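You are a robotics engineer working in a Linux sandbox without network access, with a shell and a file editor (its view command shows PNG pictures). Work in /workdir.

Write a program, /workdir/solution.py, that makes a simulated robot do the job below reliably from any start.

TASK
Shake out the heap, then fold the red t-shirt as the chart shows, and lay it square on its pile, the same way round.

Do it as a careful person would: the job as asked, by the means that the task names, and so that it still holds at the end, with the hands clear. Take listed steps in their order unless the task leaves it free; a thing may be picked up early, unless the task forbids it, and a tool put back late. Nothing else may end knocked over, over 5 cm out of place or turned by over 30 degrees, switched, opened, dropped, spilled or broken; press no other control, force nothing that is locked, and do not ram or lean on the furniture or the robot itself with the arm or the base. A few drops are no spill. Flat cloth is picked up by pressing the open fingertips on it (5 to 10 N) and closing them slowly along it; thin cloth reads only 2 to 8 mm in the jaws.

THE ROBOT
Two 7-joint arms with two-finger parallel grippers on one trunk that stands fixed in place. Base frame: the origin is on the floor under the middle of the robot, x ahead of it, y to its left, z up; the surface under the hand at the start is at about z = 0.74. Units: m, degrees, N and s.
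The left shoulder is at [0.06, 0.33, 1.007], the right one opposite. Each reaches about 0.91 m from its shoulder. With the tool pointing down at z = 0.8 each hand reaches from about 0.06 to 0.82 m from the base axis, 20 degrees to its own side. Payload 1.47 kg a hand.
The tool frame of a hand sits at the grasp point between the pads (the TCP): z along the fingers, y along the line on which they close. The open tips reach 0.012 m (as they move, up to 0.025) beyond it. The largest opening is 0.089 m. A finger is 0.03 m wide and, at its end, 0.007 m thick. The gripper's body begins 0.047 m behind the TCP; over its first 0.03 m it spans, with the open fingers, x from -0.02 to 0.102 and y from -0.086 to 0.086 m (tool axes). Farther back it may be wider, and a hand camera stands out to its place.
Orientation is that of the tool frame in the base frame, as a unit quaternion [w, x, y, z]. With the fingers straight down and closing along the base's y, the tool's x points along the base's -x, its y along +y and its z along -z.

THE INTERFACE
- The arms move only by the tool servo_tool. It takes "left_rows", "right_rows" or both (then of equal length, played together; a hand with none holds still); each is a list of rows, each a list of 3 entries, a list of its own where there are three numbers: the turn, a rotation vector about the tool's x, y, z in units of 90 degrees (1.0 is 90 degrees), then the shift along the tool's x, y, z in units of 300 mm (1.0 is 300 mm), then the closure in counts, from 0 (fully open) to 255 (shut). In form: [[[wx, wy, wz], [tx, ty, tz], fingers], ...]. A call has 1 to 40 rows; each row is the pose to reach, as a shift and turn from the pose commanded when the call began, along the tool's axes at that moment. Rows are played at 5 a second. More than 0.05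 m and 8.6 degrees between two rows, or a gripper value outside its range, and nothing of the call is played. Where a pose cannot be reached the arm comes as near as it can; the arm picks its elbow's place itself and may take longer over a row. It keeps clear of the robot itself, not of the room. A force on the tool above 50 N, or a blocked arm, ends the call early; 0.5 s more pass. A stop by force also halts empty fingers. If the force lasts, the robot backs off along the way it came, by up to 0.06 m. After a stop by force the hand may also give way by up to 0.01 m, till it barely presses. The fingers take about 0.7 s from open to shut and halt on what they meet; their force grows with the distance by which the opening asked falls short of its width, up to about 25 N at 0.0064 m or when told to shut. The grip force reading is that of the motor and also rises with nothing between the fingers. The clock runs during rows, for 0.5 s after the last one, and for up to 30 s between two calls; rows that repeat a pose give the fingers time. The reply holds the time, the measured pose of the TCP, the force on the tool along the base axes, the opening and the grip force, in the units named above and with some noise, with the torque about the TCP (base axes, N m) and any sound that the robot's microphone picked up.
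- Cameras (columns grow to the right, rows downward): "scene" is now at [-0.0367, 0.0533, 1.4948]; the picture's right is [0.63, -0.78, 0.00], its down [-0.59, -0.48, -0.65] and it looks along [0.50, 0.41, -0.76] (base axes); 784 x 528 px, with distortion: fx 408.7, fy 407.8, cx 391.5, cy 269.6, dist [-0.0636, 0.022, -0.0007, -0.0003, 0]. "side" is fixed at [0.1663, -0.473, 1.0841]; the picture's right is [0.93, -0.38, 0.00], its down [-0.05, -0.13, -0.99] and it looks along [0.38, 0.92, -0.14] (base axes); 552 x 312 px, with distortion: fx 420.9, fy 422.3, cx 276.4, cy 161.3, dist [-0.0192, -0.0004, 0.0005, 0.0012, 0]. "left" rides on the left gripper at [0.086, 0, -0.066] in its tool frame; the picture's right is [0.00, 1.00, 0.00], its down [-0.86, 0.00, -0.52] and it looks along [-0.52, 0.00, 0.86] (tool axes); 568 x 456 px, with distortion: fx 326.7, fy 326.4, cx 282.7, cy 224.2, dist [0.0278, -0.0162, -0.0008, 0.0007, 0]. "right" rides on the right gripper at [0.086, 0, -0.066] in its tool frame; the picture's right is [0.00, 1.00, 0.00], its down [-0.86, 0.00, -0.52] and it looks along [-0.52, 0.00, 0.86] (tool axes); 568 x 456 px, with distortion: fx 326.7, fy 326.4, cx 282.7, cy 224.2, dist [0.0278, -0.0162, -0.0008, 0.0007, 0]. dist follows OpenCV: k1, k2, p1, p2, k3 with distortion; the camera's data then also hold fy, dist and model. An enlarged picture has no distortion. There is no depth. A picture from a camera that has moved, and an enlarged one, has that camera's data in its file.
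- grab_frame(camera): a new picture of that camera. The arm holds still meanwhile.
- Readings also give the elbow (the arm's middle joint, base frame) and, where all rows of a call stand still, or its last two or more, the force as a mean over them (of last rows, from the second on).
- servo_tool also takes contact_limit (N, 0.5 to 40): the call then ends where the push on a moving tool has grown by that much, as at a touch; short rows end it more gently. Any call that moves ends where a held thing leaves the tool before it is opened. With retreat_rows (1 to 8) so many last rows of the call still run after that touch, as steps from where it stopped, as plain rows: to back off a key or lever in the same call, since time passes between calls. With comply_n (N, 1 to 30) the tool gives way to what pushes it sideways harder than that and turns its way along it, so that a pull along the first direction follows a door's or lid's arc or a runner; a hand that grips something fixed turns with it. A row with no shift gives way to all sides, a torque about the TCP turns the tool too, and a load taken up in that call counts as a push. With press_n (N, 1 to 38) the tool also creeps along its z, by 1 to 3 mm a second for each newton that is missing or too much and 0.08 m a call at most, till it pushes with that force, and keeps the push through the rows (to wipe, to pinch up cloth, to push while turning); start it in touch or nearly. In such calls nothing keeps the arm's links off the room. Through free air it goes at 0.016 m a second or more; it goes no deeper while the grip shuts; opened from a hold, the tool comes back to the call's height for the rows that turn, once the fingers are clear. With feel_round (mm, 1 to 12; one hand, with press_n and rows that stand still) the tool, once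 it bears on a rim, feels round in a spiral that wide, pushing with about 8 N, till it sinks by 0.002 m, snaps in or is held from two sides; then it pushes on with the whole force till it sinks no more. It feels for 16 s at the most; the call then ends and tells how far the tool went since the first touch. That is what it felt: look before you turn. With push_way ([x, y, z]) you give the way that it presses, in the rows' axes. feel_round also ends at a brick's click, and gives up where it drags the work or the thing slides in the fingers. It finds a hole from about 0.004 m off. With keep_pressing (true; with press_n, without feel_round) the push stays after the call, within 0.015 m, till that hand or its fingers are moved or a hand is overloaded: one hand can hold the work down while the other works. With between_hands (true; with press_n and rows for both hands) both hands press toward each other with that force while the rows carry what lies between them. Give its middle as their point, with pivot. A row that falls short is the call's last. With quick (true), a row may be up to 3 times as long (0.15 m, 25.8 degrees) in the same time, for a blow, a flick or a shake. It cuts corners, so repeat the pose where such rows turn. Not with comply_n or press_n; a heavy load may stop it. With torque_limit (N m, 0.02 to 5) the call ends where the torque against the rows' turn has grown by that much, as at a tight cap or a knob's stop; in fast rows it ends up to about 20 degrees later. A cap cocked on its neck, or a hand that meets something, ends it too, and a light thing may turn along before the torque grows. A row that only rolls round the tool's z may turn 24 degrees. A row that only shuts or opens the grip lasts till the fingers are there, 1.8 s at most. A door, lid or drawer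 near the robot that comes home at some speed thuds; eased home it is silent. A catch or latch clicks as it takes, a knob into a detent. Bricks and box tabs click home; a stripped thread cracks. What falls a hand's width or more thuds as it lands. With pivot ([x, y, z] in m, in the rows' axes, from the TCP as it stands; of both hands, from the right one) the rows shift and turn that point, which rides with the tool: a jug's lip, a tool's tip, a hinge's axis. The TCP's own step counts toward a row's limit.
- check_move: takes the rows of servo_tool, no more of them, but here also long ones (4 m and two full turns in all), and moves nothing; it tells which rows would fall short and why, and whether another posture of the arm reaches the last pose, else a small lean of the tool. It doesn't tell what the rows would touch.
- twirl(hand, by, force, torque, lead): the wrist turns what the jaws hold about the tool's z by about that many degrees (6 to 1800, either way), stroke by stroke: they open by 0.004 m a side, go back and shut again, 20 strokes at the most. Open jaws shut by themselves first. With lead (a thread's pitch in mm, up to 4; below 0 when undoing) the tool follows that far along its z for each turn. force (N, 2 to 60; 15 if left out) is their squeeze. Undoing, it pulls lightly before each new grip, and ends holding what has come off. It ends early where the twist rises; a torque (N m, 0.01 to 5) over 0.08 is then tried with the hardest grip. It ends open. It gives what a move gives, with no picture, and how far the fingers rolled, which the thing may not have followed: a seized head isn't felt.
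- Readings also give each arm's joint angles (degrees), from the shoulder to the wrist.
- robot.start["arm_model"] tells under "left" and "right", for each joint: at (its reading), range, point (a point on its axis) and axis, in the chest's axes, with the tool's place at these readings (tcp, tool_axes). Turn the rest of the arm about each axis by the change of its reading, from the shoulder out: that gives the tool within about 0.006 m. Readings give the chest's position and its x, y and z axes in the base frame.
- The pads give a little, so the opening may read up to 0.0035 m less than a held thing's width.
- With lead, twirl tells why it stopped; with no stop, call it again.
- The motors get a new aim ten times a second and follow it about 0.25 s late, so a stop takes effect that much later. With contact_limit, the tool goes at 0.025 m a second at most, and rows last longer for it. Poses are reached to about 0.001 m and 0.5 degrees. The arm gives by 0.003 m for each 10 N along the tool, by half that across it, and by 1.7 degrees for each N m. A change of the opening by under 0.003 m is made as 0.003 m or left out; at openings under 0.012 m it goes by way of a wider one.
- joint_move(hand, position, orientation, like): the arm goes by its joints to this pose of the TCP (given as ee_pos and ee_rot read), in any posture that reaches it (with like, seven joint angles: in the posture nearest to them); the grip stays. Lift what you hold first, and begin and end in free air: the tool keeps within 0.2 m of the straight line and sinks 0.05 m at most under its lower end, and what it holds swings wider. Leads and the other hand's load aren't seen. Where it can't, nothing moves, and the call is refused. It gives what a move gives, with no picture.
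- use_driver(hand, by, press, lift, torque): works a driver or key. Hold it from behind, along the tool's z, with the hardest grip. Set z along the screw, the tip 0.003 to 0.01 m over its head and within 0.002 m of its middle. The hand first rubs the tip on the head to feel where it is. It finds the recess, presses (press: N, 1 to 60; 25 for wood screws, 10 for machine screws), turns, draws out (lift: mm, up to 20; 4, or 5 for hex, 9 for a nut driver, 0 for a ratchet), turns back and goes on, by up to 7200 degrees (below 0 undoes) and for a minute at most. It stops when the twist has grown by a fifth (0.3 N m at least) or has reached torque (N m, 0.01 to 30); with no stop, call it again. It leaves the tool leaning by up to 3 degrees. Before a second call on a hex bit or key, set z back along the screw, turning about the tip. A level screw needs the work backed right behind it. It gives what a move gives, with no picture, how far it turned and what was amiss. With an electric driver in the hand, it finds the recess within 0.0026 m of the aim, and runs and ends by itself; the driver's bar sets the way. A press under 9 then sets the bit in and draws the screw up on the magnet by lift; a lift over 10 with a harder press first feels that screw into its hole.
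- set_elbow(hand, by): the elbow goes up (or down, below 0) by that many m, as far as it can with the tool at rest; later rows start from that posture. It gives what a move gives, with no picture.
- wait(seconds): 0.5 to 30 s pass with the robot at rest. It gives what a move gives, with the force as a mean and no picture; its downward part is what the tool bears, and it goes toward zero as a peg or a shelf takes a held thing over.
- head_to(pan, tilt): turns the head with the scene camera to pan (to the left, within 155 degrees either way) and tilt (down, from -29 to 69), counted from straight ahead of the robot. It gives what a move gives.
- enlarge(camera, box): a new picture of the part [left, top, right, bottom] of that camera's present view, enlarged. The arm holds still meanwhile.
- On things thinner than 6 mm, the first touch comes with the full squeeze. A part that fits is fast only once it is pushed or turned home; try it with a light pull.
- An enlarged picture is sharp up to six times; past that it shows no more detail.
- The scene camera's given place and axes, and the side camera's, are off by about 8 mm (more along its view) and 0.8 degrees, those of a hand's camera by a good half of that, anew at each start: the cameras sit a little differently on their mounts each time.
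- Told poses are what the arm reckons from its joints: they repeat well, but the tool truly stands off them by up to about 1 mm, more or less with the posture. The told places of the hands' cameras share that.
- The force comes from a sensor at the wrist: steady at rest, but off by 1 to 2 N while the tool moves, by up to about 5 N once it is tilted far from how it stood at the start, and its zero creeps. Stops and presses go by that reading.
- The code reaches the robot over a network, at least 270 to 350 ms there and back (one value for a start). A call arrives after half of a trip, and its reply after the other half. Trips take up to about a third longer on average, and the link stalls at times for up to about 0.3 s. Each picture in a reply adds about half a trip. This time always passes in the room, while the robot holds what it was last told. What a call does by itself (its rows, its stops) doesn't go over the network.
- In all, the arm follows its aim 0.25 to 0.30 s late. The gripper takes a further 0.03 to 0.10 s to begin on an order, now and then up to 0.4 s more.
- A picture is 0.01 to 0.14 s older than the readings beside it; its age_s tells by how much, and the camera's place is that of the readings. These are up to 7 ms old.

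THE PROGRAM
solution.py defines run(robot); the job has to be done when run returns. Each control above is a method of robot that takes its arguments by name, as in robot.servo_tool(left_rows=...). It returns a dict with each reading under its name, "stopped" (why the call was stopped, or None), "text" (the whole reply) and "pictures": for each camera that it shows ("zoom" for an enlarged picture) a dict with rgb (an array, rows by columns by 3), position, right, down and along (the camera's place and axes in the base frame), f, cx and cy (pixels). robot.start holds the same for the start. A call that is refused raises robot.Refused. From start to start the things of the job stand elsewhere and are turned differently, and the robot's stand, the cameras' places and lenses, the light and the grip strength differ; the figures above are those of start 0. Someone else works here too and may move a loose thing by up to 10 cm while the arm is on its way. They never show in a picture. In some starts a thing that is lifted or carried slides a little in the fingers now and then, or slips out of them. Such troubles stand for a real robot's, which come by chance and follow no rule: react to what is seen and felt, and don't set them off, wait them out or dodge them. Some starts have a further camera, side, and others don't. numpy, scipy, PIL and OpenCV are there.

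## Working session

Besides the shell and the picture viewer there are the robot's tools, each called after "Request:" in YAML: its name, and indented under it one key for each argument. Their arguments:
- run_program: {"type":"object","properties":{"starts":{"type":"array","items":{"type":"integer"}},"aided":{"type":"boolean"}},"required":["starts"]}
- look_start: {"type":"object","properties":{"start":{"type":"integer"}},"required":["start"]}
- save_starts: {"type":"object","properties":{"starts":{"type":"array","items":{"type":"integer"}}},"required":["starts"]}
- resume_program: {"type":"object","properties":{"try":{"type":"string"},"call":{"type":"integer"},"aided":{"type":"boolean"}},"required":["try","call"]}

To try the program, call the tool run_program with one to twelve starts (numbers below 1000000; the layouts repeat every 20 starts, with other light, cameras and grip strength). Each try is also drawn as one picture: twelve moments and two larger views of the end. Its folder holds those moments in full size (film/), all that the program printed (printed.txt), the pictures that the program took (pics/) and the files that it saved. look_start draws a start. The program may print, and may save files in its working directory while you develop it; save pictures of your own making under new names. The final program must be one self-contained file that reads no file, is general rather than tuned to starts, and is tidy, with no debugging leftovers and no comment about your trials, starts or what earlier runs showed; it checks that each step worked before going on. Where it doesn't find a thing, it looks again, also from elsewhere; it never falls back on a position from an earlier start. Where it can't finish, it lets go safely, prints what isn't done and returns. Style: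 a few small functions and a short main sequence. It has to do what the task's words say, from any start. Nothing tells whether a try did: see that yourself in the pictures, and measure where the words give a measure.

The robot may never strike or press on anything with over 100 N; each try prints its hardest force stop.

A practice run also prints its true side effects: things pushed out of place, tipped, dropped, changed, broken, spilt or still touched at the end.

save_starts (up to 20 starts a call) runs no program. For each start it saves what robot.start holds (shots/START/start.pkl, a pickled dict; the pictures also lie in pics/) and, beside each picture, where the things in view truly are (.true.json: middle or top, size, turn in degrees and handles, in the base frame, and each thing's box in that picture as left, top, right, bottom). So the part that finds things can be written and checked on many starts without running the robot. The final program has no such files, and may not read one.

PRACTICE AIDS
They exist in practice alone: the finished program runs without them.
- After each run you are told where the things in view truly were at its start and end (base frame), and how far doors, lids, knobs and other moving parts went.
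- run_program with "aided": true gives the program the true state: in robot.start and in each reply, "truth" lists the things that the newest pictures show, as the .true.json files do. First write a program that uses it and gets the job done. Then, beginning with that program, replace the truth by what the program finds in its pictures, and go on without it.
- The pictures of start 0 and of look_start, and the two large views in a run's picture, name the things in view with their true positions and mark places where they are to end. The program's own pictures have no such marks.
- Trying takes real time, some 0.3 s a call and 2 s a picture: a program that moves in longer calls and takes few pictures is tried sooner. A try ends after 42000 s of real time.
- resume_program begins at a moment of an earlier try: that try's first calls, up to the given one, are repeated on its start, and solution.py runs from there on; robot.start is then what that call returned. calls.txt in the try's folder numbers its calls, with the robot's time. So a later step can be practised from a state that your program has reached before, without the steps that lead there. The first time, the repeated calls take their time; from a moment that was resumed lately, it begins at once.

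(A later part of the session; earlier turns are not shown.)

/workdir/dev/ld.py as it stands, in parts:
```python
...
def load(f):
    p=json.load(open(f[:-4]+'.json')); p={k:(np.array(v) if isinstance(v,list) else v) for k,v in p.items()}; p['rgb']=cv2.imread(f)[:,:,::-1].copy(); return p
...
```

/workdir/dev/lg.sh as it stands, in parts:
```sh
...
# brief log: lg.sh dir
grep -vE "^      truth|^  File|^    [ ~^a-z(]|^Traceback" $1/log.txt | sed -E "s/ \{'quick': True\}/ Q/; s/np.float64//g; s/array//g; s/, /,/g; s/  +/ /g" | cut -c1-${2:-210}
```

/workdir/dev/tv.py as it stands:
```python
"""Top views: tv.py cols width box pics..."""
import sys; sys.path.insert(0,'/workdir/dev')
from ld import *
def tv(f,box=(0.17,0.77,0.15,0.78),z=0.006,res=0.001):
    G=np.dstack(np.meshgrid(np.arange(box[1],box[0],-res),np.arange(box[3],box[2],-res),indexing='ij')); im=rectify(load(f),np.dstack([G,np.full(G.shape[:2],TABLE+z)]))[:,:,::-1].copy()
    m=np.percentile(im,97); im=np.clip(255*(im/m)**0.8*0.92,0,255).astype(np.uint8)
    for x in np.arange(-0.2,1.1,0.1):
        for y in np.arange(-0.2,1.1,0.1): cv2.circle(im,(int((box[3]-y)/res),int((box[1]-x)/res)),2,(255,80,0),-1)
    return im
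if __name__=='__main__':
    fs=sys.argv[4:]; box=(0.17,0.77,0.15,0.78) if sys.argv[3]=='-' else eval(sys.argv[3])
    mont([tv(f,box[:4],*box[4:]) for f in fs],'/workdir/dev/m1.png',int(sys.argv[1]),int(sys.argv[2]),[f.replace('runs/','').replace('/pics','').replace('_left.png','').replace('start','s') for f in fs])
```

```bash
cd /workdir; cat runs/011_start4/log.txt | cut -c1-330 | head -150
```

```text
{'cuff': (0.035, 0.036, 0.004, 0), 'hem': (0.03, 0.02, 0.002, 8), 'widest': 0.275, 'cross_sweep': 0.0, 'drag': 0.045, 'turning': 0, 'cuff_at': 0.118, 'sleeve': (0.03, 0.02, 0.002, 8), 'sleeve_drop': (0.004, 0.009, 0.025), 'arc': 0.5, 'shift': 0.0, 'corner': (0.03, 0.02, 0.002, 8), 'corner_drop': (0.0, 0.009, 0.02), 'inset': 0.02
  jump right 3.4 [ 17. -23.   1. 121.   0.  82.  -2.]
  jump left 7.0 [ -6. -34.  19. 104.   5.  84.  13.]
  t10.0 r15 n3  |l [0.41  0.199 1.255] e1 F[-0.2, 0.0, 0.2] o0.0887 q[-6, -33, 19, 103, 5, 84, 13] |r [ 0.4  -0.22  1.07] e0 F[0.0, -0.2, -0.1] o0.0887 q[17, -23, 1, 121, 0, 82, -2]
PIC
      truth [[0.516, 0.42, 0.741], [0.444, 0.411, 0.741], [0.388, 0.514, 0.741], [0.492, 0.339, 0.741]] neck [0.353, 0.438, 0.745] open 0.2 top 0.851 {}
  t12.9 r21 n7 {'quick': True} |l [0.464 0.049 1.184] e1 F[0.0, 0.4, -0.2] o0.0887 q[17, -7, 6, 93, 23, 81, -61] |r [ 0.399 -0.22   1.07 ] e1 F[0.1, 0.0, -0.1] o0.0887 q[17, -24, 1, 121, 0, 82, -2]
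PIC
      truth [[0.516, 0.42, 0.741], [0.444, 0.411, 0.741], [0.388, 0.514, 0.741], [0.492, 0.339, 0.741]] neck [0.353, 0.438, 0.745] open 0.2 top 0.851 {}
  t16.3 r28 n10 {'quick': True} |l [0.481 0.059 1.185] e1 F[-0.4, 0.0, 0.2] o0.0887 q[10, 9, 41, 74, -31, 101, 92] |r [ 0.4  -0.22  1.07] e0 F[-0.2, -0.2, -0.2] o0.0887 q[17, -23, 1, 121, 0, 82, -2]
PIC
      truth [[0.516, 0.42, 0.741], [0.444, 0.411, 0.741], [0.388, 0.514, 0.741], [0.492, 0.339, 0.741]] neck [0.353, 0.438, 0.745] open 0.2 top 0.851 {}
pile Pile(frame=Frame(origin=array([0.466, 0.053]), angle=np.float64(-1.5911483764648438)), size=array([0.22 , 0.182]), height=np.float64(0.038982183546409366)) skew [0.003 0.001]
  t19.2 r34 n6 {'quick': True} |l [0.43  0.46  1.255] e1 F[-0.1, 0.3, 0.3] o0.0887 q[4, -29, -18, 101, -3, 83, -14] |r [ 0.4  -0.22  1.07] e0 F[-0.1, -0.1, -0.3] o0.0887 q[17, -23, 1, 121, 0, 82, -2]
PIC
      truth [[0.516, 0.42, 0.741], [0.444, 0.411, 0.741], [0.388, 0.514, 0.741], [0.492, 0.339, 0.741]] neck [0.353, 0.438, 0.745] open 0.2 top 0.851 {}
  hem misfit 2.4 None
STEP ends
  t23.1 r58 n12 {'quick': True} |l [0.384 0.506 0.758] e3 F[-0.2, 0.1, 0.0] o0.0351 q[1, 3, -29, 150, 3, 28, -28] |r [0.496 0.339 0.765] e1 F[0.0, -0.1, -0.6] o0.0348 q[50, 63, 12, 60, -16, 34, 18]
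  t24.4 r91 n2  |l [0.386 0.509 0.744] e1 F[-0.6, -0.5, 2.8] o0.0357 q[1, 6, -28, 150, 8, 25, -31] |r [0.495 0.338 0.75 ] e0 F[0.3, -0.3, 0.6] o0.0348 q[50, 64, 12, 60, -17, 32, 18]
  t25.7 r134 n2  |l [0.386 0.509 0.744] e2 F[-1.2, -0.1, 5.3] o0.0357 q[1, 6, -28, 150, 8, 25, -32] |r [0.495 0.338 0.749] e1 F[0.4, -0.3, 2.3] o0.0351 q[50, 64, 12, 60, -17, 32, 18]
  t27.4 r196 n4  |l [0.387 0.492 0.744] e3 F[-0.4, 1.9, 7.1] o0.0032 q[2, 5, -28, 151, 7, 25, -28] |r [0.483 0.35  0.75 ] e2 F[0.1, -1.0, 4.1] o0.0029 q[52, 65, 11, 58, -17, 32, 20]
  t30.7 r306 n8 {'quick': True} |l [0.436 0.486 1.2  ] e2 F[-0.2, 0.1, -0.4] o0.0029 q[11, -7, -30, 80, -4, 106, -59] |r [0.402 0.316 1.206] e1 F[0.1, -0.4, -0.6] o0.0023 q[55, 24, 11, 60, -6, 56, 60]
  t32.6 r355 n1  |l [0.446 0.517 1.2  ] e1 F[-0.3, 0.0, -0.2] o0.0029 q[9, -2, -34, 75, -1, 106, -64] |r [0.395 0.282 1.207] e0 F[0.0, -0.2, -0.6] o0.0023 q[54, 22, 11, 60, -5, 65, 59]
  pull 0.241 -0.1
  t33.9 r389 n1  |l [0.452 0.553 1.199] e1 F[-0.2, -0.3, -0.4] o0.0029 q[4, 5, -37, 69, 3, 108, -71] |r [0.388 0.247 1.207] e1 F[0.0, -0.1, 0.0] o0.0023 q[53, 20, 11, 58, -5, 74, 58]
  pull 0.311 0.2
  t35.7 r440 n1  |l [0.458 0.58  1.201] e1 F[-0.2, -0.3, -0.4] o0.0029 q[0, 10, -39, 64, 7, 108, -76] |r [0.382 0.22  1.205] e0 F[-0.1, 0.1, -0.2] o0.0023 q[53, 20, 10, 55, -4, 82, 57]
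  pull 0.367 0.4
  t36.8 r471 n1  |l [0.461 0.595 1.201] e1 F[-0.3, -1.4, -0.1] o0.0029 q[-3, 13, -40, 60, 9, 110, -79] |r [0.378 0.205 1.204] e1 F[0.2, 1.5, -0.6] o0.0023 q[53, 20, 10, 54, -4, 86, 57]
  pull 0.4 2.9
  t39.5 r540 n9 {'quick': True} |l [0.459 0.583 1.199] e1 F[-0.2, -0.1, -1.0] o0.0029 q[-2, 10, -38, 63, 6, 109, -76] |r [0.382 0.217 1.202] e3 F[0.0, 1.0, -2.6] o0.0023 q[52, 20, 11, 57, -5, 82, 57]
  t44.0 r647 n13 {'quick': True} |l [0.611 0.612 0.77 ] e1 F[-0.3, 0.1, -0.2] o0.0029 q[-3, 45, -31, 88, 26, 55, -82] |r [0.537 0.25  0.776] e5 F[-0.1, -0.2, -0.1] o0.0023 q[46, 58, 9, 61, -9, 48, 50]
  t47.3 r705 n8  |l [0.611 0.612 0.875] e1 F[-0.4, 0.0, 0.0] o0.0499 q[-3, 37, -33, 83, 21, 66, -78] |r [0.532 0.243 0.885] e5 F[-0.2, -0.1, -0.2] o0.0505 q[45, 49, 9, 59, -8, 59, 49]
  t49.6 r711 n7 {'quick': True} |l [0.43  0.46  1.255] e1 F[-0.5, 0.1, 0.5] o0.0884 q[10, -30, -21, 101, -6, 83, -12] |r [ 0.399 -0.219  1.072] e2 F[-0.3, 0.0, 0.2] o0.0887 q[19, -24, 0, 121, 0, 83, -1]
PIC
      truth [[0.238, 0.371, 0.742], [0.338, 0.673, 0.742], [0.598, 0.642, 0.741], [0.528, 0.254, 0.751]] neck [0.428, 0.466, 0.749] open 0.63 top 0.782 {}
  hem misfit 0.48 (array([0.336, 0.671]), array([0.243, 0.376]))
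STEP cross
  t53.8 r723 n13 {'quick': True} |l [0.338 0.651 0.759] e1 F[-0.2, 0.1, 0.1] o0.0296 q[-13, 12, -37, 140, 30, 30, -3] |r [0.255 0.392 0.761] e1 F[-0.2, -0.4, -0.1] o0.0296 q[66, 61, 21, 61, -34, 50, 22]
  t55.1 r739 n2  |l [0.337 0.65  0.745] e1 F[-0.2, 0.2, 0.0] o0.0296 q[-14, 15, -35, 140, 34, 29, -6] |r [0.255 0.393 0.747] e1 F[0.2, 0.0, 0.0] o0.0296 q[66, 63, 20, 60, -34, 50, 22]
  t56.3 r770 n2  |l [0.337 0.65  0.743] e0 F[-0.2, 0.3, 0.0] o0.0296 q[-15, 15, -35, 140, 35, 28, -7] |r [0.255 0.393 0.747] e2 F[-0.2, -1.4, 2.7] o0.0296 q[66, 63, 20, 59, -34, 50, 22]
  t57.6 r803 n2  |l [0.337 0.65  0.742] e2 F[-1.2, -1.1, 5.0] o0.0296 q[-15, 16, -35, 140, 35, 28, -7] |r [0.255 0.394 0.746] e3 F[-0.4, -1.8, 4.1] o0.0296 q[66, 63, 20, 59, -34, 50, 22]
  t59.3 r857 n4  |l [0.351 0.645 0.742] e1 F[-1.2, 0.1, 3.2] o0.0032 q[-14, 16, -34, 139, 36, 28, -6] |r [0.269 0.388 0.745] e2 F[-0.8, 0.0, 3.1] o0.0041 q[64, 62, 20, 61, -34, 49, 21]
  t62.9 r952 n9 {'quick': True} |l [0.456 0.531 1.26 ] e1 F[-0.3, -0.2, -0.2] o0.0032 q[-7, 17, -34, 41, 12, 125, 41] |r [0.384 0.272 1.266] e2 F[0.1, 0.0, -0.9] o0.0041 q[40, 21, 32, 56, -15, 67, -6]
  t64.7 r997 n1  |l [0.458 0.532 1.26 ] e0 F[-0.3, -0.6, -0.3] o0.0032 q[-7, 18, -34, 40, 12, 125, 41] |r [0.383 0.267 1.269] e1 F[0.1, 0.4, -0.6] o0.0041 q[39, 19, 32, 58, -15, 66, -6]
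  pull 0.275 1.1
  t68.5 r1083 n9 {'quick': True} |l [0.458 0.532 1.26 ] e0 F[-0.4, -0.6, -0.2] o0.0032 q[-2, 18, -42, 41, 15, 125, 40] |r [0.382 0.267 1.268] e1 F[0.2, 0.5, -0.7] o0.0041 q[38, 20, 35, 58, -16, 66, -5]
  t72.9 r1206 n17 {'quick': True} |l [0.577 0.32  0.748] e1 F[-0.6, 0.1, 0.7] o0.0032 q[20, 27, -20, 117, 14, 38, -9] |r [0.303 0.318 0.752] e2 F[0.3, 0.8, 2.1] o0.0041 q[57, 46, 13, 90, -4, 28, 68]
  t76.2 r1266 n8  |l [0.577 0.319 0.874] e1 F[-0.3, 0.1, -0.1] o0.0296 q[22, 14, -23, 112, 6, 55, -4] |r [0.303 0.308 0.879] e2 F[0.2, -0.1, -0.5] o0.0304 q[55, 33, 15, 89, -1, 43, 67]
  t79.5 r1274 n8 {'quick': True} |l [0.43  0.46  1.255] e1 F[-0.3, 0.0, 0.1] o0.0887 q[18, -32, -26, 101, -10, 83, -8] |r [ 0.399 -0.22   1.071] e2 F[0.0, 0.0, -0.2] o0.0887 q[24, -24, -5, 121, -2, 83, 0]
PIC
      truth [[0.286, 0.293, 0.76], [0.585, 0.314, 0.765], [0.622, 0.497, 0.741], [0.315, 0.324, 0.741]] neck [0.45, 0.396, 0.742] open 0.38 top 0.792 {}
  hem misfit 1.35 (array([0.277, 0.302]), array([0.584, 0.304]))
STEP lay0
  t83.4 r1296 n12 {'quick': True} |l [0.296 0.308 0.759] e1 F[-0.3, 0.0, 0.0] o0.0299 q[13, -22, -4, 174, -18, 31, 26] |r [0.566 0.311 0.763] e2 F[-0.3, -0.5, -0.6] o0.0304 q[46, 65, 8, 58, -1, 28, 3]
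  t84.7 r1326 n2  |l [0.297 0.309 0.746] e1 F[-0.2, 0.1, 1.1] o0.0296 q[12, -17, -3, 174, -21, 27, 28] |r [0.564 0.31  0.752] e1 F[0.4, -0.2, 0.0] o0.0304 q[46, 66, 8, 60, -1, 25, 3]
  t86.0 r1365 n2  |l [0.298 0.31  0.745] e3 F[-1.4, -0.6, 5.6] o0.0299 q[11, -17, -3, 174, -21, 26, 28] |r [0.564 0.31  0.751] e3 F[-0.4, -1.1, 2.2] o0.0304 q[46, 66, 8, 59, -1, 25, 3]
  t87.7 r1422 n4  |l [0.297 0.323 0.745] e2 F[-0.5, -1.1, 3.5] o0.0049 q[9, -18, -5, 174, -22, 26, 25] |r [0.557 0.318 0.749] e1 F[0.4, -0.5, 0.3] o0.0023 q[47, 66, 8, 59, -1, 25, 4]
  t91.6 r1545 n13 {'quick': True} |l [0.457 0.524 1.26 ] e2 F[-0.7, 0.1, -0.4] o0.0043 q[9, 24, -68, 40, 28, 128, -146] |r [0.384 0.275 1.268] e1 F[0.0, -0.4, -0.2] o0.002 q[70, 18, -12, 58, 5, 64, 122]
  t92.8 r1572 n1  |l [0.457 0.532 1.26 ] e1 F[-0.6, -0.4, -0.3] o0.0043 q[8, 24, -68, 40, 28, 127, -146] |r [0.383 0.268 1.267] e1 F[-0.2, -0.1, -1.2] o0.002 q[70, 17, -11, 59, 5, 65, 122]
  pull 0.274 0.4
  t93.9 r1598 n1  |l [0.458 0.533 1.26 ] e1 F[-0.6, -0.5, -0.4] o0.0043 q[7, 24, -68, 39, 28, 128, -146] |r [0.382 0.268 1.269] e2 F[0.1, 0.1, -0.4] o0.002 q[70, 18, -11, 58, 5, 66, 121]
  pull 0.275 0.8
  t98.0 r1705 n9 {'quick': True} |l [0.458 0.532 1.26 ] e0 F[-0.2, -0.2, -0.6] o0.0043 q[3, 25, -66, 36, 30, 130, -146] |r [0.382 0.268 1.267] e1 F[0.3, 0.0, -0.5] o0.002 q[68, 17, -9, 58, 4, 66, 122]
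  t104.4 r1874 n23  |l [0.663 0.47  0.747] e1 F[-1.7, 0.5, 4.0] o0.0043 q[132, -54, -133, 87, -44, 59, -95] |r [0.587 0.21  0.75 ] e4 F[-0.1, -0.3, 0.0] o0.002 q[50, 61, -9, 60, 10, 45, 103]
  t108.9 r1973 n10  |l [0.696 0.461 0.874] e1 F[-0.5, 0.1, -0.1] o0.0296 q[137, -51, -128, 70, -39, 77, -99] |r [0.615 0.192 0.88 ] e2 F[-0.1, -0.4, 0.0] o0.0296 q[47, 56, -9, 48, 9, 62, 101]
  t111.5 r1979 n8 {'quick': True} |l [0.431 0.458 1.254] e2 F[-0.8, 0.1, 0.3] o0.0884 q[92, 38, -148, 99, 40, 97, -48] |r [ 0.399 -0.22   1.07 ] e2 F[0.2, -0.3, 0.1] o0.0887 q[34, -24, -13, 121, -5, 83, 3]
PIC
      truth [[0.714, 0.45, 0.763], [0.59, 0.182, 0.752], [0.276, 0.333, 0.749], [0.65, 0.502, 0.747]] neck [0.467, 0.487, 0.76] open 0.66 top 0.794 {}
  jump left 115.8 [ -4. -28. -12. 102.   0.  82. -16.]
place Frame(origin=array([0.235, 0.45 ]), angle=-16.0) frame Frame(origin=array([0.277, 0.502]), angle=np.float64(-26.472452171194032)) lack body 0.114 sleeves 0.162 cover 0.667
      truth [[0.714, 0.45, 0.763], [0.59, 0.182, 0.752], [0.276, 0.333, 0.749], [0.65, 0.502, 0.747]] neck [0.467, 0.487, 0.76] open 0.66 top 0.794 {}
  hem misfit 0.99 (array([0.588, 0.186]), array([0.72 , 0.446]))
STEP lay1
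  t120.4 r2022 n11 {'quick': True} |l [0.706 0.43  0.76 ] e2 F[-0.3, 0.1, -0.2] o0.0296 q[-5, 55, -4, 64, -2, 68, 56] |r [0.591 0.206 0.759] e1 F[-0.2, -0.4, -0.2] o0.0299 q[43, 59, 1, 63, 11, 44, -24]
  t121.7 r2047 n2  |l [0.704 0.432 0.745] e1 F[-0.4, -0.2, 0.2] o0.0296 q[-5, 56, -4, 64, -2, 67, 56] |r [0.591 0.207 0.748] e2 F[0.1, -0.2, 0.3] o0.0299 q[43, 60, 1, 62, 11, 43, -24]
  t122.9 r2074 n2  |l [0.704 0.432 0.743] e1 F[-0.6, 0.0, 0.2] o0.0296 q[-5, 56, -4, 64, -2, 67, 56] |r [0.592 0.207 0.747] e4 F[-0.5, -1.1, 3.1] o0.0299 q[43, 60, 1, 62, 11, 43, -24]
  t124.2 r2103 n2  |l [0.704 0.432 0.742] e2 F[-1.3, -0.2, 2.5] o0.0296 q[-5, 57, -4, 64, -2, 67, 56] |r [0.592 0.207 0.747] e5 F[-0.1, -0.9, 4.1] o0.0299 q[43, 60, 1, 62, 11, 42, -24]
  t125.9 r2148 n4  |l [0.692 0.438 0.743] e2 F[0.7, -0.4, 3.2] o0.0032 q[-6, 54, -4, 69, -2, 64, 56] |r [0.58  0.214 0.747] e5 F[1.0, -0.6, 4.7] o0.0041 q[44, 59, 1, 64, 11, 42, -23]
  t129.6 r2248 n10 {'quick': True} |l [0.456 0.521 1.259] e2 F[-0.4, 0.1, -0.4] o0.0029 q[-18, 13, -11, 44, 3, 123, 47] |r [0.387 0.28  1.268] e2 F[0.0, -0.1, -0.1] o0.0041 q[63, 19, -2, 58, 1, 63, -8]
  t131.5 r2291 n1  |l [0.457 0.526 1.262] e2 F[-0.4, -0.5, -0.5] o0.0029 q[-19, 16, -12, 40, 4, 125, 46] |r [0.384 0.274 1.267] e2 F[0.1, 0.4, -0.6] o0.0041 q[63, 17, -2, 59, 1, 63, -8]
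  pull 0.265 1.0
  t132.6 r2315 n1  |l [0.457 0.532 1.26 ] e1 F[-0.9, -1.8, -0.3] o0.0029 q[-19, 15, -12, 42, 3, 123, 45] |r [0.382 0.268 1.267] e1 F[0.2, 1.7, -0.8] o0.0041 q[63, 17, -2, 60, 1, 64, -8]
  pull 0.275 3.7
  t136.2 r2397 n9 {'quick': True} |l [0.457 0.527 1.261] e1 F[-0.3, -0.5, -0.6] o0.0029 q[-18, 15, -13, 41, 4, 124, 46] |r [0.384 0.272 1.268] e1 F[0.1, 0.2, -0.6] o0.0041 q[61, 17, 1, 59, 0, 64, -7]
  t142.5 r2546 n23  |l [0.659 0.466 0.746] e2 F[-0.5, -0.7, 1.3] o0.0032 q[-10, 42, -4, 91, 3, 48, 59] |r [0.588 0.21  0.752] e3 F[0.4, 0.4, -0.2] o0.0041 q[47, 60, -2, 62, 2, 44, -24]
  t146.4 r2613 n10  |l [0.693 0.455 0.873] e2 F[-0.2, 0.0, -0.2] o0.0299 q[-8, 39, -4, 74, 3, 68, 61] |r [0.615 0.194 0.88 ] e2 F[-0.1, -0.3, 0.0] o0.0296 q[44, 54, -1, 50, 1, 60, -27]
  t148.9 r2619 n7 {'quick': True} |l [0.43  0.46  1.255] e1 F[-0.3, 0.0, -0.2] o0.0887 q[-7, -28, -12, 102, 2, 82, -19] |r [ 0.399 -0.22   1.069] e2 F[-0.1, 0.0, -0.4] o0.0887 q[35, -25, -14, 121, -5, 83, 3]
PIC
      truth [[0.686, 0.464, 0.752], [0.62, 0.186, 0.742], [0.308, 0.257, 0.741], [0.391, 0.637, 0.75]] neck [0.252, 0.423, 0.742] open 0.95 top 0.76 {}
place Frame(origin=array([0.235, 0.45 ]), angle=-16.0) frame Frame(origin=array([0.244, 0.447]), angle=np.float64(-16.37301045018604)) lack body 0.016 sleeves 0.023 cover 0.973
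      truth [[0.686, 0.464, 0.752], [0.62, 0.186, 0.742], [0.308, 0.257, 0.741], [0.391, 0.637, 0.75]] neck [0.252, 0.423, 0.742] open 0.95 top 0.76 {}
STEP side 1 Frame(origin=array([0.244, 0.447]), angle=np.float64(-16.37301045018604))
  t154.0 r2637 n11 {'quick': True} |l [0.417 0.618 0.76 ] e1 F[-0.3, -0.1, -0.4] o0.0299 q[-13, 22, -28, 123, 21, 46, -72]
  t155.3 r2648 n2  |l [0.418 0.618 0.745] e1 F[0.0, 0.2, -0.3] o0.0299 q[-14, 24, -28, 123, 22, 44, -73]
  t156.6 r2665 n2  |l [0.418 0.619 0.743] e0 F[0.0, 0.1, -0.4] o0.0299 q[-14, 25, -27, 123, 22, 44, -73]
  t157.9 r2681 n2  |l [0.418 0.62  0.742] e2 F[-1.7, 0.4, 3.7] o0.0299 q[-14, 25, -27, 123, 22, 44, -73]
  t159.5 r2709 n4  |l [0.415 0.604 0.742] e2 F[0.5, 0.3, 2.5] o0.0029 q[-12, 23, -27, 126, 22, 42, -72]
fold_in [0.118 0.219] 90 line 0.079 flap 0.12
  t162.8 r2765 n11  |l [0.346 0.374 0.748] e1 F[-0.2, 0.1, 0.1] o0.0023 q[8, -9, -18, 165, -7, 23, -20]
  t165.9 r2804 n9  |l [0.339 0.35  0.875] e1 F[-0.2, -0.1, -0.1] o0.0296 q[8, -35, -12, 159, -8, 56, -14]
  t168.0 r2807 n6 {'quick': True} |l [0.43  0.46  1.254] e1 F[-0.3, 0.0, -0.1] o0.0884 q[4, -30, -18, 102, -3, 82, -14] |r [ 0.4  -0.22  1.07] e0 F[0.0, -0.3, -0.3] o0.0887 q[35, -24, -14, 121, -5, 83, 4]
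PIC
      truth [[0.671, 0.399, 0.751], [0.62, 0.186, 0.742], [0.308, 0.257, 0.741], [0.317, 0.369, 0.755]] neck [0.252, 0.423, 0.742] open 0.72 top 0.776 {}
   widths 1 [69, 77, 79, 77, 76, 78, 80, 81, 83, 85, 86, 89, 91, 92] ends 0.004 0.436
   widths -1 [118, 178, 205, 206, 207, 203, 168, 166, 165, 163, 163, 161, 160, 153] ends 0.004 0.436
   widths 1 [86, 93, 94, 92, 91, 93, 94, 95, 96, 98, 100, 102, 103, 104] ends 0.0 0.433
   widths -1 [113, 176, 189, 191, 194, 180, 153, 152, 151, 151, 150, 148, 148, 140] ends 0.0 0.433
STEP side -1 Frame(origin=array([0.243, 0.43 ]), angle=np.float64(-15.767810622687678))
  t171.7 r2818 n11 {'quick': True} |l [0.307 0.218 0.759] e1 F[-0.1, 0.0, -0.1] o0.0299 q[11, -14, 20, 167, -6, 29, 20]
  t173.0 r2829 n2  |l [0.306 0.218 0.745] e1 F[-0.2, -0.1, 0.1] o0.0299 q[9, -11, 21, 168, -9, 25, 22]
  t174.2 r2848 n2  |l [0.306 0.219 0.743] e1 F[-0.3, -0.1, 0.3] o0.0299 q[8, -11, 22, 168, -10, 24, 23]
  t175.5 r2869 n2  |l [0.307 0.219 0.743] e3 F[-2.3, 0.5, 6.0] o0.0299 q[8, -10, 22, 168, -10, 24, 23]
  t177.2 r2901 n4  |l [0.312 0.232 0.744] e3 F[-0.6, -1.7, 5.0] o0.0035 q[7, -11, 20, 168, -11, 23, 20]
fold_in [ 0.118 -0.191] -90 line 0.071 flap 0.1
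  t180.5 r2984 n11  |l [0.366 0.427 0.754] e1 F[-0.4, -0.4, 0.7] o0.0032 q[-3, -5, -15, 160, -3, 25, -32]
  t183.6 r3051 n9  |l [0.372 0.45  0.876] e1 F[-0.1, -0.2, -0.1] o0.0304 q[-6, -22, -15, 150, -7, 52, -31]
  t185.6 r3056 n6 {'quick': True} |l [0.431 0.459 1.254] e1 F[-0.2, 0.0, -0.1] o0.0887 q[-7, -28, -12, 102, 2, 82, -18] |r [ 0.4  -0.22  1.07] e0 F[0.2, -0.3, -0.3] o0.0887 q[35, -24, -13, 121, -6, 83, 4]
PIC
      truth [[0.671, 0.398, 0.749], [0.575, 0.192, 0.75], [0.355, 0.404, 0.772], [0.323, 0.379, 0.758]] neck [0.253, 0.423, 0.742] open 0.52 top 0.784 {}
   widths 1 [86, 94, 95, 93, 92, 94, 95, 96, 97, 99, 101, 102, 104, 104] ends -0.0 0.432
   widths -1 [69, 69, 69, 69, 68, 68, 70, 69, 71, 87, 110, 127, 126, 0] ends -0.0 0.432
  t189.3 r3065 n11 {'quick': True} |l [0.56  0.213 0.758] e1 F[-0.3, 0.0, 0.0] o0.0296 q[6, 25, 10, 118, -19, 40, 15]
  t190.6 r3079 n2  |l [0.56  0.211 0.745] e1 F[-0.4, 0.1, 0.0] o0.0296 q[6, 26, 10, 118, -20, 37, 16]
  t191.9 r3106 n2  |l [0.56  0.212 0.743] e1 F[-0.4, -0.1, 0.1] o0.0296 q[6, 26, 10, 118, -20, 37, 16]
  t193.2 r3130 n2  |l [0.56  0.211 0.742] e2 F[-2.0, 0.4, 4.1] o0.0296 q[6, 26, 10, 118, -20, 37, 16]
  t194.8 r3166 n4  |l [0.564 0.226 0.741] e1 F[-0.3, -0.7, 2.6] o0.0035 q[5, 27, 9, 118, -20, 37, 14]
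fold_in [ 0.364 -0.129] -90 line 0.075 flap 0.055
  t197.1 r3218 n7  |l [0.628 0.301 0.75 ] e1 F[-0.5, 0.0, 0.2] o0.0035 q[-8, 34, 12, 104, -10, 42, -6]
  t200.2 r3278 n9  |l [0.633 0.319 0.876] e1 F[0.0, 0.1, -0.2] o0.0296 q[-10, 23, 13, 98, -6, 59, -11]
  t202.5 r3283 n7 {'quick': True} |l [0.43  0.462 1.254] e2 F[-0.1, -0.1, 0.0] o0.0887 q[-22, -27, -3, 101, 9, 83, -24] |r [ 0.4   -0.219  1.07 ] e1 F[0.1, -0.3, -0.1] o0.0887 q[35, -24, -14, 121, -5, 83, 3]
PIC
      truth [[0.674, 0.404, 0.748], [0.651, 0.309, 0.767], [0.357, 0.402, 0.772], [0.325, 0.377, 0.758]] neck [0.253, 0.421, 0.742] open 0.5 top 0.783 {}
   widths 1 [84, 92, 94, 92, 91, 93, 95, 97, 98, 100, 104, 106, 109, 111] ends 0.002 0.439
   widths -1 [70, 70, 71, 71, 70, 72, 73, 72, 71, 69, 69, 67, 65, 59] ends 0.002 0.439
      truth [[0.674, 0.404, 0.748], [0.651, 0.309, 0.767], [0.357, 0.402, 0.772], [0.325, 0.377, 0.758]] neck [0.253, 0.421, 0.742] open 0.5 top 0.783 {}
STEP hem fold
spots [array([0.424, 0.086]), array([ 0.439, -0.04 ])]
  t207.0 r3307 n12 {'quick': True} |l [0.668 0.4   0.762] e2 F[-0.1, 0.1, -0.3] o0.036 q[-16, 52, 11, 68, 0, 73, 66] |r [0.649 0.274 0.769] e0 F[0.1, -0.7, -0.3] o0.036 q[39, 70, 9, 53, 32, 23, -42]
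  t208.3 r3337 n2  |l [0.669 0.399 0.75 ] e1 F[0.3, 0.3, 0.3] o0.036 q[-16, 54, 11, 68, 0, 72, 66] |r [0.649 0.273 0.755] e1 F[-0.3, -0.3, -0.1] o0.036 q[38, 71, 11, 54, 32, 20, -46]
  t209.6 r3365 n2  |l [0.67  0.399 0.747] e1 F[0.3, 0.3, 1.1] o0.036 q[-16, 54, 11, 68, 0, 72, 66] |r [0.65  0.274 0.755] e3 F[-0.6, -0.6, 2.4] o0.036 q[38, 72, 12, 54, 32, 20, -46]
  t210.8 r3393 n2  |l [0.67  0.399 0.746] e2 F[0.3, 0.3, 2.3] o0.0365 q[-16, 54, 10, 68, -1, 72, 66] |r [0.65  0.273 0.754] e4 F[-0.7, -0.5, 4.1] o0.0365 q[38, 72, 12, 54, 32, 19, -46]
  t212.5 r3436 n4  |l [0.654 0.404 0.748] e3 F[1.0, -0.1, 3.0] o0.0043 q[-17, 51, 10, 74, 0, 69, 65] |r [0.637 0.281 0.755] e4 F[1.0, -0.9, 3.3] o0.0043 q[39, 70, 12, 57, 33, 17, -46]
  t216.8 r3544 n16  |l [0.308 0.485 0.76 ] e2 F[0.0, -0.2, 0.1] o0.0032 q[-38, -4, 0, 156, 14, 39, 25] |r [0.288 0.363 0.758] e2 F[0.1, -0.1, 1.3] o0.0041 q[80, 56, -14, 69, 19, 44, 10]
  t219.6 r3621 n8  |l [0.31  0.493 0.876] e2 F[-0.1, 0.0, -0.3] o0.0296 q[-42, -20, 3, 147, 10, 63, 29] |r [0.286 0.356 0.875] e2 F[-0.3, -0.3, 0.2] o0.0296 q[80, 45, -15, 68, 15, 56, 12]
  t222.1 r3627 n8 {'quick': True} |l [0.37  0.421 1.134] e1 F[-0.2, -0.1, 0.1] o0.0887 q[-19, -49, -3, 135, 7, 70, -22] |r [ 0.399 -0.221  1.069] e1 F[0.0, -0.2, 0.2] o0.0887 q[66, -31, -36, 121, -18, 86, 16]
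PIC
      truth [[0.296, 0.488, 0.767], [0.267, 0.391, 0.761], [0.362, 0.397, 0.765], [0.334, 0.373, 0.753]] neck [0.262, 0.415, 0.742] open 0.26 top 0.785 {}
  jump right 224.7 [ 19. -24.  -1. 121.  -0.  82.  -2.]
```

```bash
cd /workdir; for s in 2 4 8 13; do echo "== $s"; grep "^pile" runs/011_start$s/log.txt | cut -c1-200; sed -n '/STEP turn/,$p' runs/011_start$s/log.txt | sed -E "s/ q\[[^]]*\]//g" | cut -c1-200 | grep -v "^PIC" | uniq; done
```

```text
== 2
pile Pile(frame=Frame(origin=array([0.459, 0.075]), angle=np.float64(2.7558093070983887)), size=array([0.217, 0.18 ]), height=np.float64(0.05183691994800166)) skew [-0.004  0.005]
STEP turn
spots [array([0.223, 0.06 ]), array([ 0.222, -0.068])]
  t257.5 r4052 n12 {'quick': True} |l [0.46  0.475 0.77 ] e1 F[-0.1, 0.1, -0.2] o0.0504 |r [0.419 0.353 0.769] e2 F[0.1, 0.4, 0.8] o0.0504
  t258.8 r4071 n2  |l [0.459 0.475 0.756] e0 F[0.0, 0.2, 0.4] o0.0504 |r [0.418 0.354 0.757] e1 F[-0.1, 0.4, 1.1] o0.0504
  t260.0 r4093 n2  |l [0.458 0.475 0.753] e1 F[-0.4, 0.2, 0.2] o0.0504 |r [0.419 0.354 0.754] e1 F[0.2, 0.6, 1.0] o0.0504
  t261.6 r4124 n2  |l [0.458 0.475 0.752] e1 F[-0.3, -0.1, 2.5] o0.0504 |r [0.419 0.354 0.753] e2 F[-0.4, -0.3, 4.0] o0.0504
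  t263.2 r4161 n4  |l [0.437 0.483 0.756] e1 F[0.4, -0.7, 2.6] o0.0093 |r [0.396 0.36  0.755] e1 F[0.3, 1.1, 1.5] o0.0069
packet [ 0.005 -0.095] [0.226 0.11 ] held [ 0.189 -0.005] hang 0.18423749898521868
  t268.6 r4297 n23  |l [0.578 0.14  1.027] e1 F[0.0, 0.2, 0.1] o0.0087 |r [0.581 0.01  1.03 ] e2 F[0.2, 0.4, 0.5] o0.0069
      truth [[0.546, 0.129, 0.87], [0.54, 0.008, 0.868], [0.574, 0.102, 0.875], [0.594, 0.069, 0.877]] neck [0.59, 0.102, 0.81] open 0.09 top 1.052 {}
      truth [[0.549, 0.131, 0.87], [0.542, 0.008, 0.868], [0.575, 0.102, 0.875], [0.595, 0.069, 0.877]] neck [0.591, 0.102, 0.81] open 0.09 top 1.052 {}
  t272.9 r4391 n12  |l [0.383 0.132 0.812] e2 F[0.7, 0.0, 1.5] o0.0087 |r [0.389 0.003 0.81 ] e2 F[0.4, 0.5, 1.3] o0.0069
      truth [[0.491, 0.14, 0.802], [0.51, -0.005, 0.805], [0.52, 0.101, 0.79], [0.524, 0.076, 0.803]] neck [0.581, 0.114, 0.781] open 0.29 top 0.836 {}
  t276.2 r4473 n9  |l [0.347 0.139 0.875] e1 F[-0.3, 0.3, 0.4] o0.0399 |r [ 0.354 -0.007  0.874] e1 F[0.0, 0.1, 0.6] o0.0396
STEP end
  t278.6 r4477 n8 {'quick': True} |l [0.469 0.074 1.185] e1 F[0.2, 1.0, 0.4] o0.0888 |r [ 0.398 -0.221  1.07 ] e2 F[0.0, 0.0, 0.4] o0.0885
      truth [[0.492, 0.139, 0.802], [0.51, -0.005, 0.804], [0.519, 0.101, 0.79], [0.524, 0.075, 0.801]] neck [0.579, 0.113, 0.781] open 0.32 top 0.827 {}
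== 4
pile Pile(frame=Frame(origin=array([0.466, 0.053]), angle=np.float64(-1.5911483764648438)), size=array([0.22 , 0.182]), height=np.float64(0.038982183546409366)) skew [0.003 0.001]
STEP turn
spots [array([0.217, 0.064]), array([ 0.229, -0.062])]
  t228.6 r3660 n12 {'quick': True} |l [0.457 0.441 0.768] e2 F[0.0, 0.2, -0.3] o0.0447 |r [0.438 0.315 0.769] e2 F[0.3, -0.4, 0.0] o0.0447
  t229.9 r3695 n2  |l [0.459 0.44  0.754] e1 F[0.1, 0.2, 0.1] o0.0447 |r [0.436 0.317 0.755] e1 F[0.0, -0.4, 0.1] o0.0447
  t231.2 r3730 n2  |l [0.459 0.44  0.751] e0 F[-0.1, 0.2, 0.4] o0.0447 |r [0.436 0.316 0.753] e1 F[-0.2, -0.3, 0.1] o0.0447
  t232.4 r3768 n2  |l [0.459 0.44  0.749] e0 F[0.0, -0.1, 1.0] o0.0447 |r [0.436 0.316 0.751] e1 F[-0.1, -0.4, 1.4] o0.0447
  t233.7 r3804 n2  |l [0.459 0.44  0.748] e1 F[-0.9, -0.2, 3.8] o0.0447 |r [0.437 0.316 0.75 ] e2 F[-0.2, -1.3, 3.9] o0.0452
  t236.0 r3874 n4  |l [0.44  0.445 0.751] e2 F[0.5, -0.6, 2.4] o0.0099 |r [0.415 0.321 0.752] e1 F[0.6, 0.1, 2.6] o0.0075
packet [ 0.011 -0.089] [0.23  0.097] held [0.189 0.   ] hang 0.17753866299353316
  t241.2 r4015 n22  |l [0.581 0.115 1.01 ] e1 F[0.0, -0.4, -0.7] o0.0096 |r [ 0.591 -0.012  1.01 ] e1 F[-0.1, 0.5, -0.4] o0.0072
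      truth [[0.552, 0.111, 0.844], [0.585, 0.006, 0.825], [0.566, 0.046, 0.913], [0.597, 0.03, 0.9]] neck [0.602, 0.073, 0.816] open 0.09 top 1.037 {}
      truth [[0.555, 0.111, 0.844], [0.588, 0.007, 0.825], [0.568, 0.047, 0.913], [0.599, 0.031, 0.9]] neck [0.606, 0.074, 0.816] open 0.09 top 1.037 {}
  t245.4 r4123 n11  |l [0.397 0.119 0.803] e7 F[2.3, 0.1, 8.9] o0.0099 |r [ 0.406 -0.006  0.801] e6 F[2.1, -1.2, 6.9] o0.0075
      truth [[0.541, 0.12, 0.802], [0.572, 0.009, 0.801], [0.494, 0.057, 0.795], [0.506, 0.04, 0.811]] neck [0.577, 0.09, 0.791] open 0.25 top 0.829 {}
  t249.9 r4262 n9  |l [0.358 0.128 0.875] e1 F[-0.2, -0.1, -0.2] o0.04 |r [ 0.369 -0.015  0.875] e1 F[0.1, 0.1, 0.0] o0.0403
STEP end
  t252.4 r4268 n8 {'quick': True} |l [0.478 0.053 1.184] e2 F[-0.1, 0.0, -0.1] o0.0887 |r [ 0.4   -0.219  1.07 ] e1 F[0.0, -0.1, -0.2] o0.0887
      truth [[0.537, 0.123, 0.8], [0.562, -0.003, 0.804], [0.484, 0.054, 0.794], [0.497, 0.037, 0.81]] neck [0.567, 0.088, 0.791] open 0.28 top 0.827 {}
== 8
pile Pile(frame=Frame(origin=array([0.483, 0.078]), angle=np.float64(-10.713111877441406)), size=array([0.219, 0.181]), height=np.float64(0.039839570095808075)) skew [-0.002 -0.007]
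STEP turn
spots [array([0.224, 0.053]), array([ 0.222, -0.059])]
  t201.6 r3105 n12 {'quick': True} |l [0.455 0.44  0.768] e2 F[0.1, 0.1, 0.0] o0.0448 |r [0.433 0.331 0.77 ] e1 F[-0.1, 0.3, 0.1] o0.0451
  t202.8 r3131 n2  |l [0.457 0.44  0.755] e0 F[-0.1, 0.4, 0.9] o0.0448 |r [0.432 0.33  0.756] e0 F[0.1, 0.4, 0.3] o0.0451
  t204.0 r3163 n2  |l [0.457 0.44  0.752] e1 F[-0.3, -0.2, 0.4] o0.0448 |r [0.432 0.33  0.753] e0 F[0.0, 0.5, 0.6] o0.0451
  t205.3 r3198 n2  |l [0.456 0.44  0.75 ] e1 F[-0.4, -0.2, 0.3] o0.0448 |r [0.432 0.33  0.751] e0 F[-0.1, 0.5, 1.0] o0.0451
  t206.5 r3233 n2  |l [0.457 0.439 0.749] e1 F[-1.1, -0.7, 3.8] o0.0448 |r [0.432 0.33  0.751] e3 F[-0.8, -0.3, 3.1] o0.0451
  t208.1 r3290 n4  |l [0.437 0.444 0.752] e2 F[0.7, -0.7, 2.9] o0.0084 |r [0.413 0.336 0.753] e4 F[0.9, 0.3, 2.8] o0.0081
packet [ 0.008 -0.091] [0.225 0.093] held [ 0.189 -0.002] hang 0.18049613886967678
  t213.4 r3459 n22  |l [0.609 0.108 1.013] e1 F[0.0, -0.2, -0.6] o0.0081 |r [ 0.587 -0.     1.013] e0 F[0.1, 0.5, -0.1] o0.0081
      truth [[0.593, 0.119, 0.846], [0.582, -0.002, 0.829], [0.586, 0.027, 0.894], [0.614, 0.048, 0.913]] neck [0.621, 0.055, 0.816] open 0.09 top 1.04 {}
      truth [[0.592, 0.12, 0.847], [0.579, -0.001, 0.829], [0.585, 0.027, 0.894], [0.613, 0.048, 0.913]] neck [0.618, 0.056, 0.815] open 0.09 top 1.04 {}
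  t217.6 r3596 n12  |l [0.427 0.144 0.804] e7 F[2.3, -1.2, 8.8] o0.0084 |r [0.402 0.034 0.803] e5 F[2.4, 0.9, 6.4] o0.0084
      truth [[0.573, 0.126, 0.803], [0.549, 0.001, 0.804], [0.522, 0.036, 0.8], [0.505, 0.065, 0.813]] neck [0.591, 0.065, 0.791] open 0.25 top 0.831 {}
  t221.8 r3779 n9  |l [0.39  0.159 0.875] e2 F[0.3, 0.0, -0.2] o0.0403 |r [0.363 0.032 0.875] e2 F[0.2, 0.0, 0.0] o0.04
STEP end
  t224.1 r3783 n7 {'quick': True} |l [0.494 0.078 1.184] e1 F[0.1, -0.1, 0.2] o0.0888 |r [ 0.399 -0.22   1.07 ] e1 F[0.0, 0.1, 0.1] o0.0885
      truth [[0.572, 0.126, 0.802], [0.54, 0.002, 0.805], [0.514, 0.036, 0.801], [0.497, 0.067, 0.812]] neck [0.581, 0.065, 0.791] open 0.27 top 0.83 {}
== 13
pile Pile(frame=Frame(origin=array([0.464, 0.085]), angle=np.float64(9.462323188781738)), size=array([0.219, 0.181]), height=np.float64(0.05146636301109753)) skew [0.001 0.008]
STEP turn
spots [array([0.218, 0.06 ]), array([ 0.224, -0.062])]
  t260.0 r4082 n12 {'quick': True} |l [0.435 0.479 0.769] e1 F[0.1, -0.5, -0.6] o0.0446 |r [0.414 0.357 0.77 ] e1 F[0.1, 0.2, 0.3] o0.0449
  t261.4 r4104 n2  |l [0.434 0.479 0.754] e0 F[0.0, -0.3, -0.4] o0.0446 |r [0.415 0.358 0.757] e1 F[0.0, 0.0, 0.2] o0.0449
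  t262.7 r4129 n2  |l [0.434 0.478 0.752] e0 F[-0.1, -0.7, -0.1] o0.0446 |r [0.415 0.358 0.755] e1 F[0.0, -0.1, 0.4] o0.0449
  t264.0 r4156 n2  |l [0.434 0.479 0.749] e0 F[0.0, -0.4, -0.3] o0.0446 |r [0.415 0.358 0.752] e1 F[-0.1, -0.1, 0.9] o0.0449
  t265.3 r4181 n2  |l [0.435 0.479 0.749] e2 F[-0.7, -1.2, 3.3] o0.0449 |r [0.415 0.358 0.751] e3 F[0.8, 0.8, 2.7] o0.0449
  t267.1 r4226 n4  |l [0.413 0.483 0.751] e1 F[1.1, -0.9, 3.0] o0.0076 |r [0.393 0.363 0.752] e1 F[0.4, 0.6, 1.2] o0.0076
packet [-0.007 -0.089] [0.224 0.102] held [ 0.187 -0.001] hang 0.19372896533129083
  t272.5 r4348 n22  |l [0.576 0.165 1.038] e1 F[0.0, -0.2, -0.4] o0.0076 |r [0.6   0.045 1.038] e1 F[0.0, 0.2, -0.3] o0.0073
      truth [[0.554, 0.163, 0.871], [0.589, 0.054, 0.875], [0.582, 0.067, 0.896], [0.602, 0.093, 0.891]] neck [0.605, 0.123, 0.829] open 0.1 top 1.062 {}
      truth [[0.554, 0.162, 0.871], [0.59, 0.054, 0.875], [0.582, 0.067, 0.896], [0.603, 0.093, 0.891]] neck [0.605, 0.123, 0.829] open 0.1 top 1.062 {}
  t277.2 r4452 n13  |l [0.373 0.131 0.811] e1 F[0.2, 0.0, 0.9] o0.0076 |r [0.4   0.013 0.811] e2 F[0.5, -0.5, 0.5] o0.0073
      truth [[0.5, 0.153, 0.792], [0.526, 0.042, 0.794], [0.514, 0.057, 0.805], [0.523, 0.081, 0.809]] neck [0.572, 0.122, 0.787] open 0.24 top 0.835 {}
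  t280.5 r4514 n9  |l [0.337 0.133 0.875] e2 F[-0.6, 0.2, 0.1] o0.0396 |r [ 0.367 -0.     0.874] e1 F[0.2, -0.2, 0.2] o0.0403
STEP end
  t283.0 r4518 n8 {'quick': True} |l [0.475 0.085 1.184] e1 F[-1.0, 0.8, 0.6] o0.0888 |r [ 0.401 -0.219  1.072] e3 F[0.1, 0.1, -0.3] o0.0888
      truth [[0.5, 0.154, 0.792], [0.527, 0.042, 0.793], [0.515, 0.058, 0.804], [0.525, 0.081, 0.808]] neck [0.573, 0.122, 0.786] open 0.27 top 0.829 {}
```

```bash
cd /workdir; python3 - <<'E'
import json
t=json.load(open('shots/4/pics/000_scene.true.json'))
for x in t['things']: print(x)
print({k:v for k,v in t.items() if k!='things'})
E
ls runs/011_start4; cat runs/011_start4/printed.txt; python3 dev/st.py 011 "side 1+0,side -1+0,hem fold+0,end+0" 4 400 - 2,4,8,13
```

```text
{'name': 'red t-shirt', 'centre': [0.437, 0.416, 0.772], 'corners': [[0.339, 0.46, 0.742], [0.508, 0.316, 0.744], [0.538, 0.365, 0.744], [0.389, 0.533, 0.748]], 'top_z': 0.851, 'own_corners': [[0.516, 0.42, 0.741], [0.444, 0.411, 0.741], [0.388, 0.514, 0.741], [0.492, 0.339, 0.741]], 'lies_open': 0.2, 'neck': [0.353, 0.438, 0.745], 'box': [323, 250, 406, 302]}
{'name': 'folded red t-shirt', 'centre': [0.466, 0.052, 0.779], 'size': [0.189, 0.229, 0.021], 'yaw': -91.0, 'tilt': 0, 'foot_top_z': [0.769, 0.79], 'box': [441, 285, 534, 375]}
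{'name': 'folded red t-shirt', 'centre': [0.476, 0.054, 0.758], 'size': [0.189, 0.229, 0.021], 'yaw': -94.0, 'tilt': 0, 'foot_top_z': [0.746, 0.77], 'box': [439, 290, 500, 375]}
{'name': 'shirt board', 'centre': [0.471, 0.057, 0.746], 'size': [0.22, 0.27, 0.012], 'yaw': -93.0, 'tilt': 0, 'foot_top_z': [0.74, 0.752], 'box': [422, 275, 543, 395]}
{'time_s': 0.0}
calls.txt
film
film.png
log.txt
pics
printed.txt
solution.py
```

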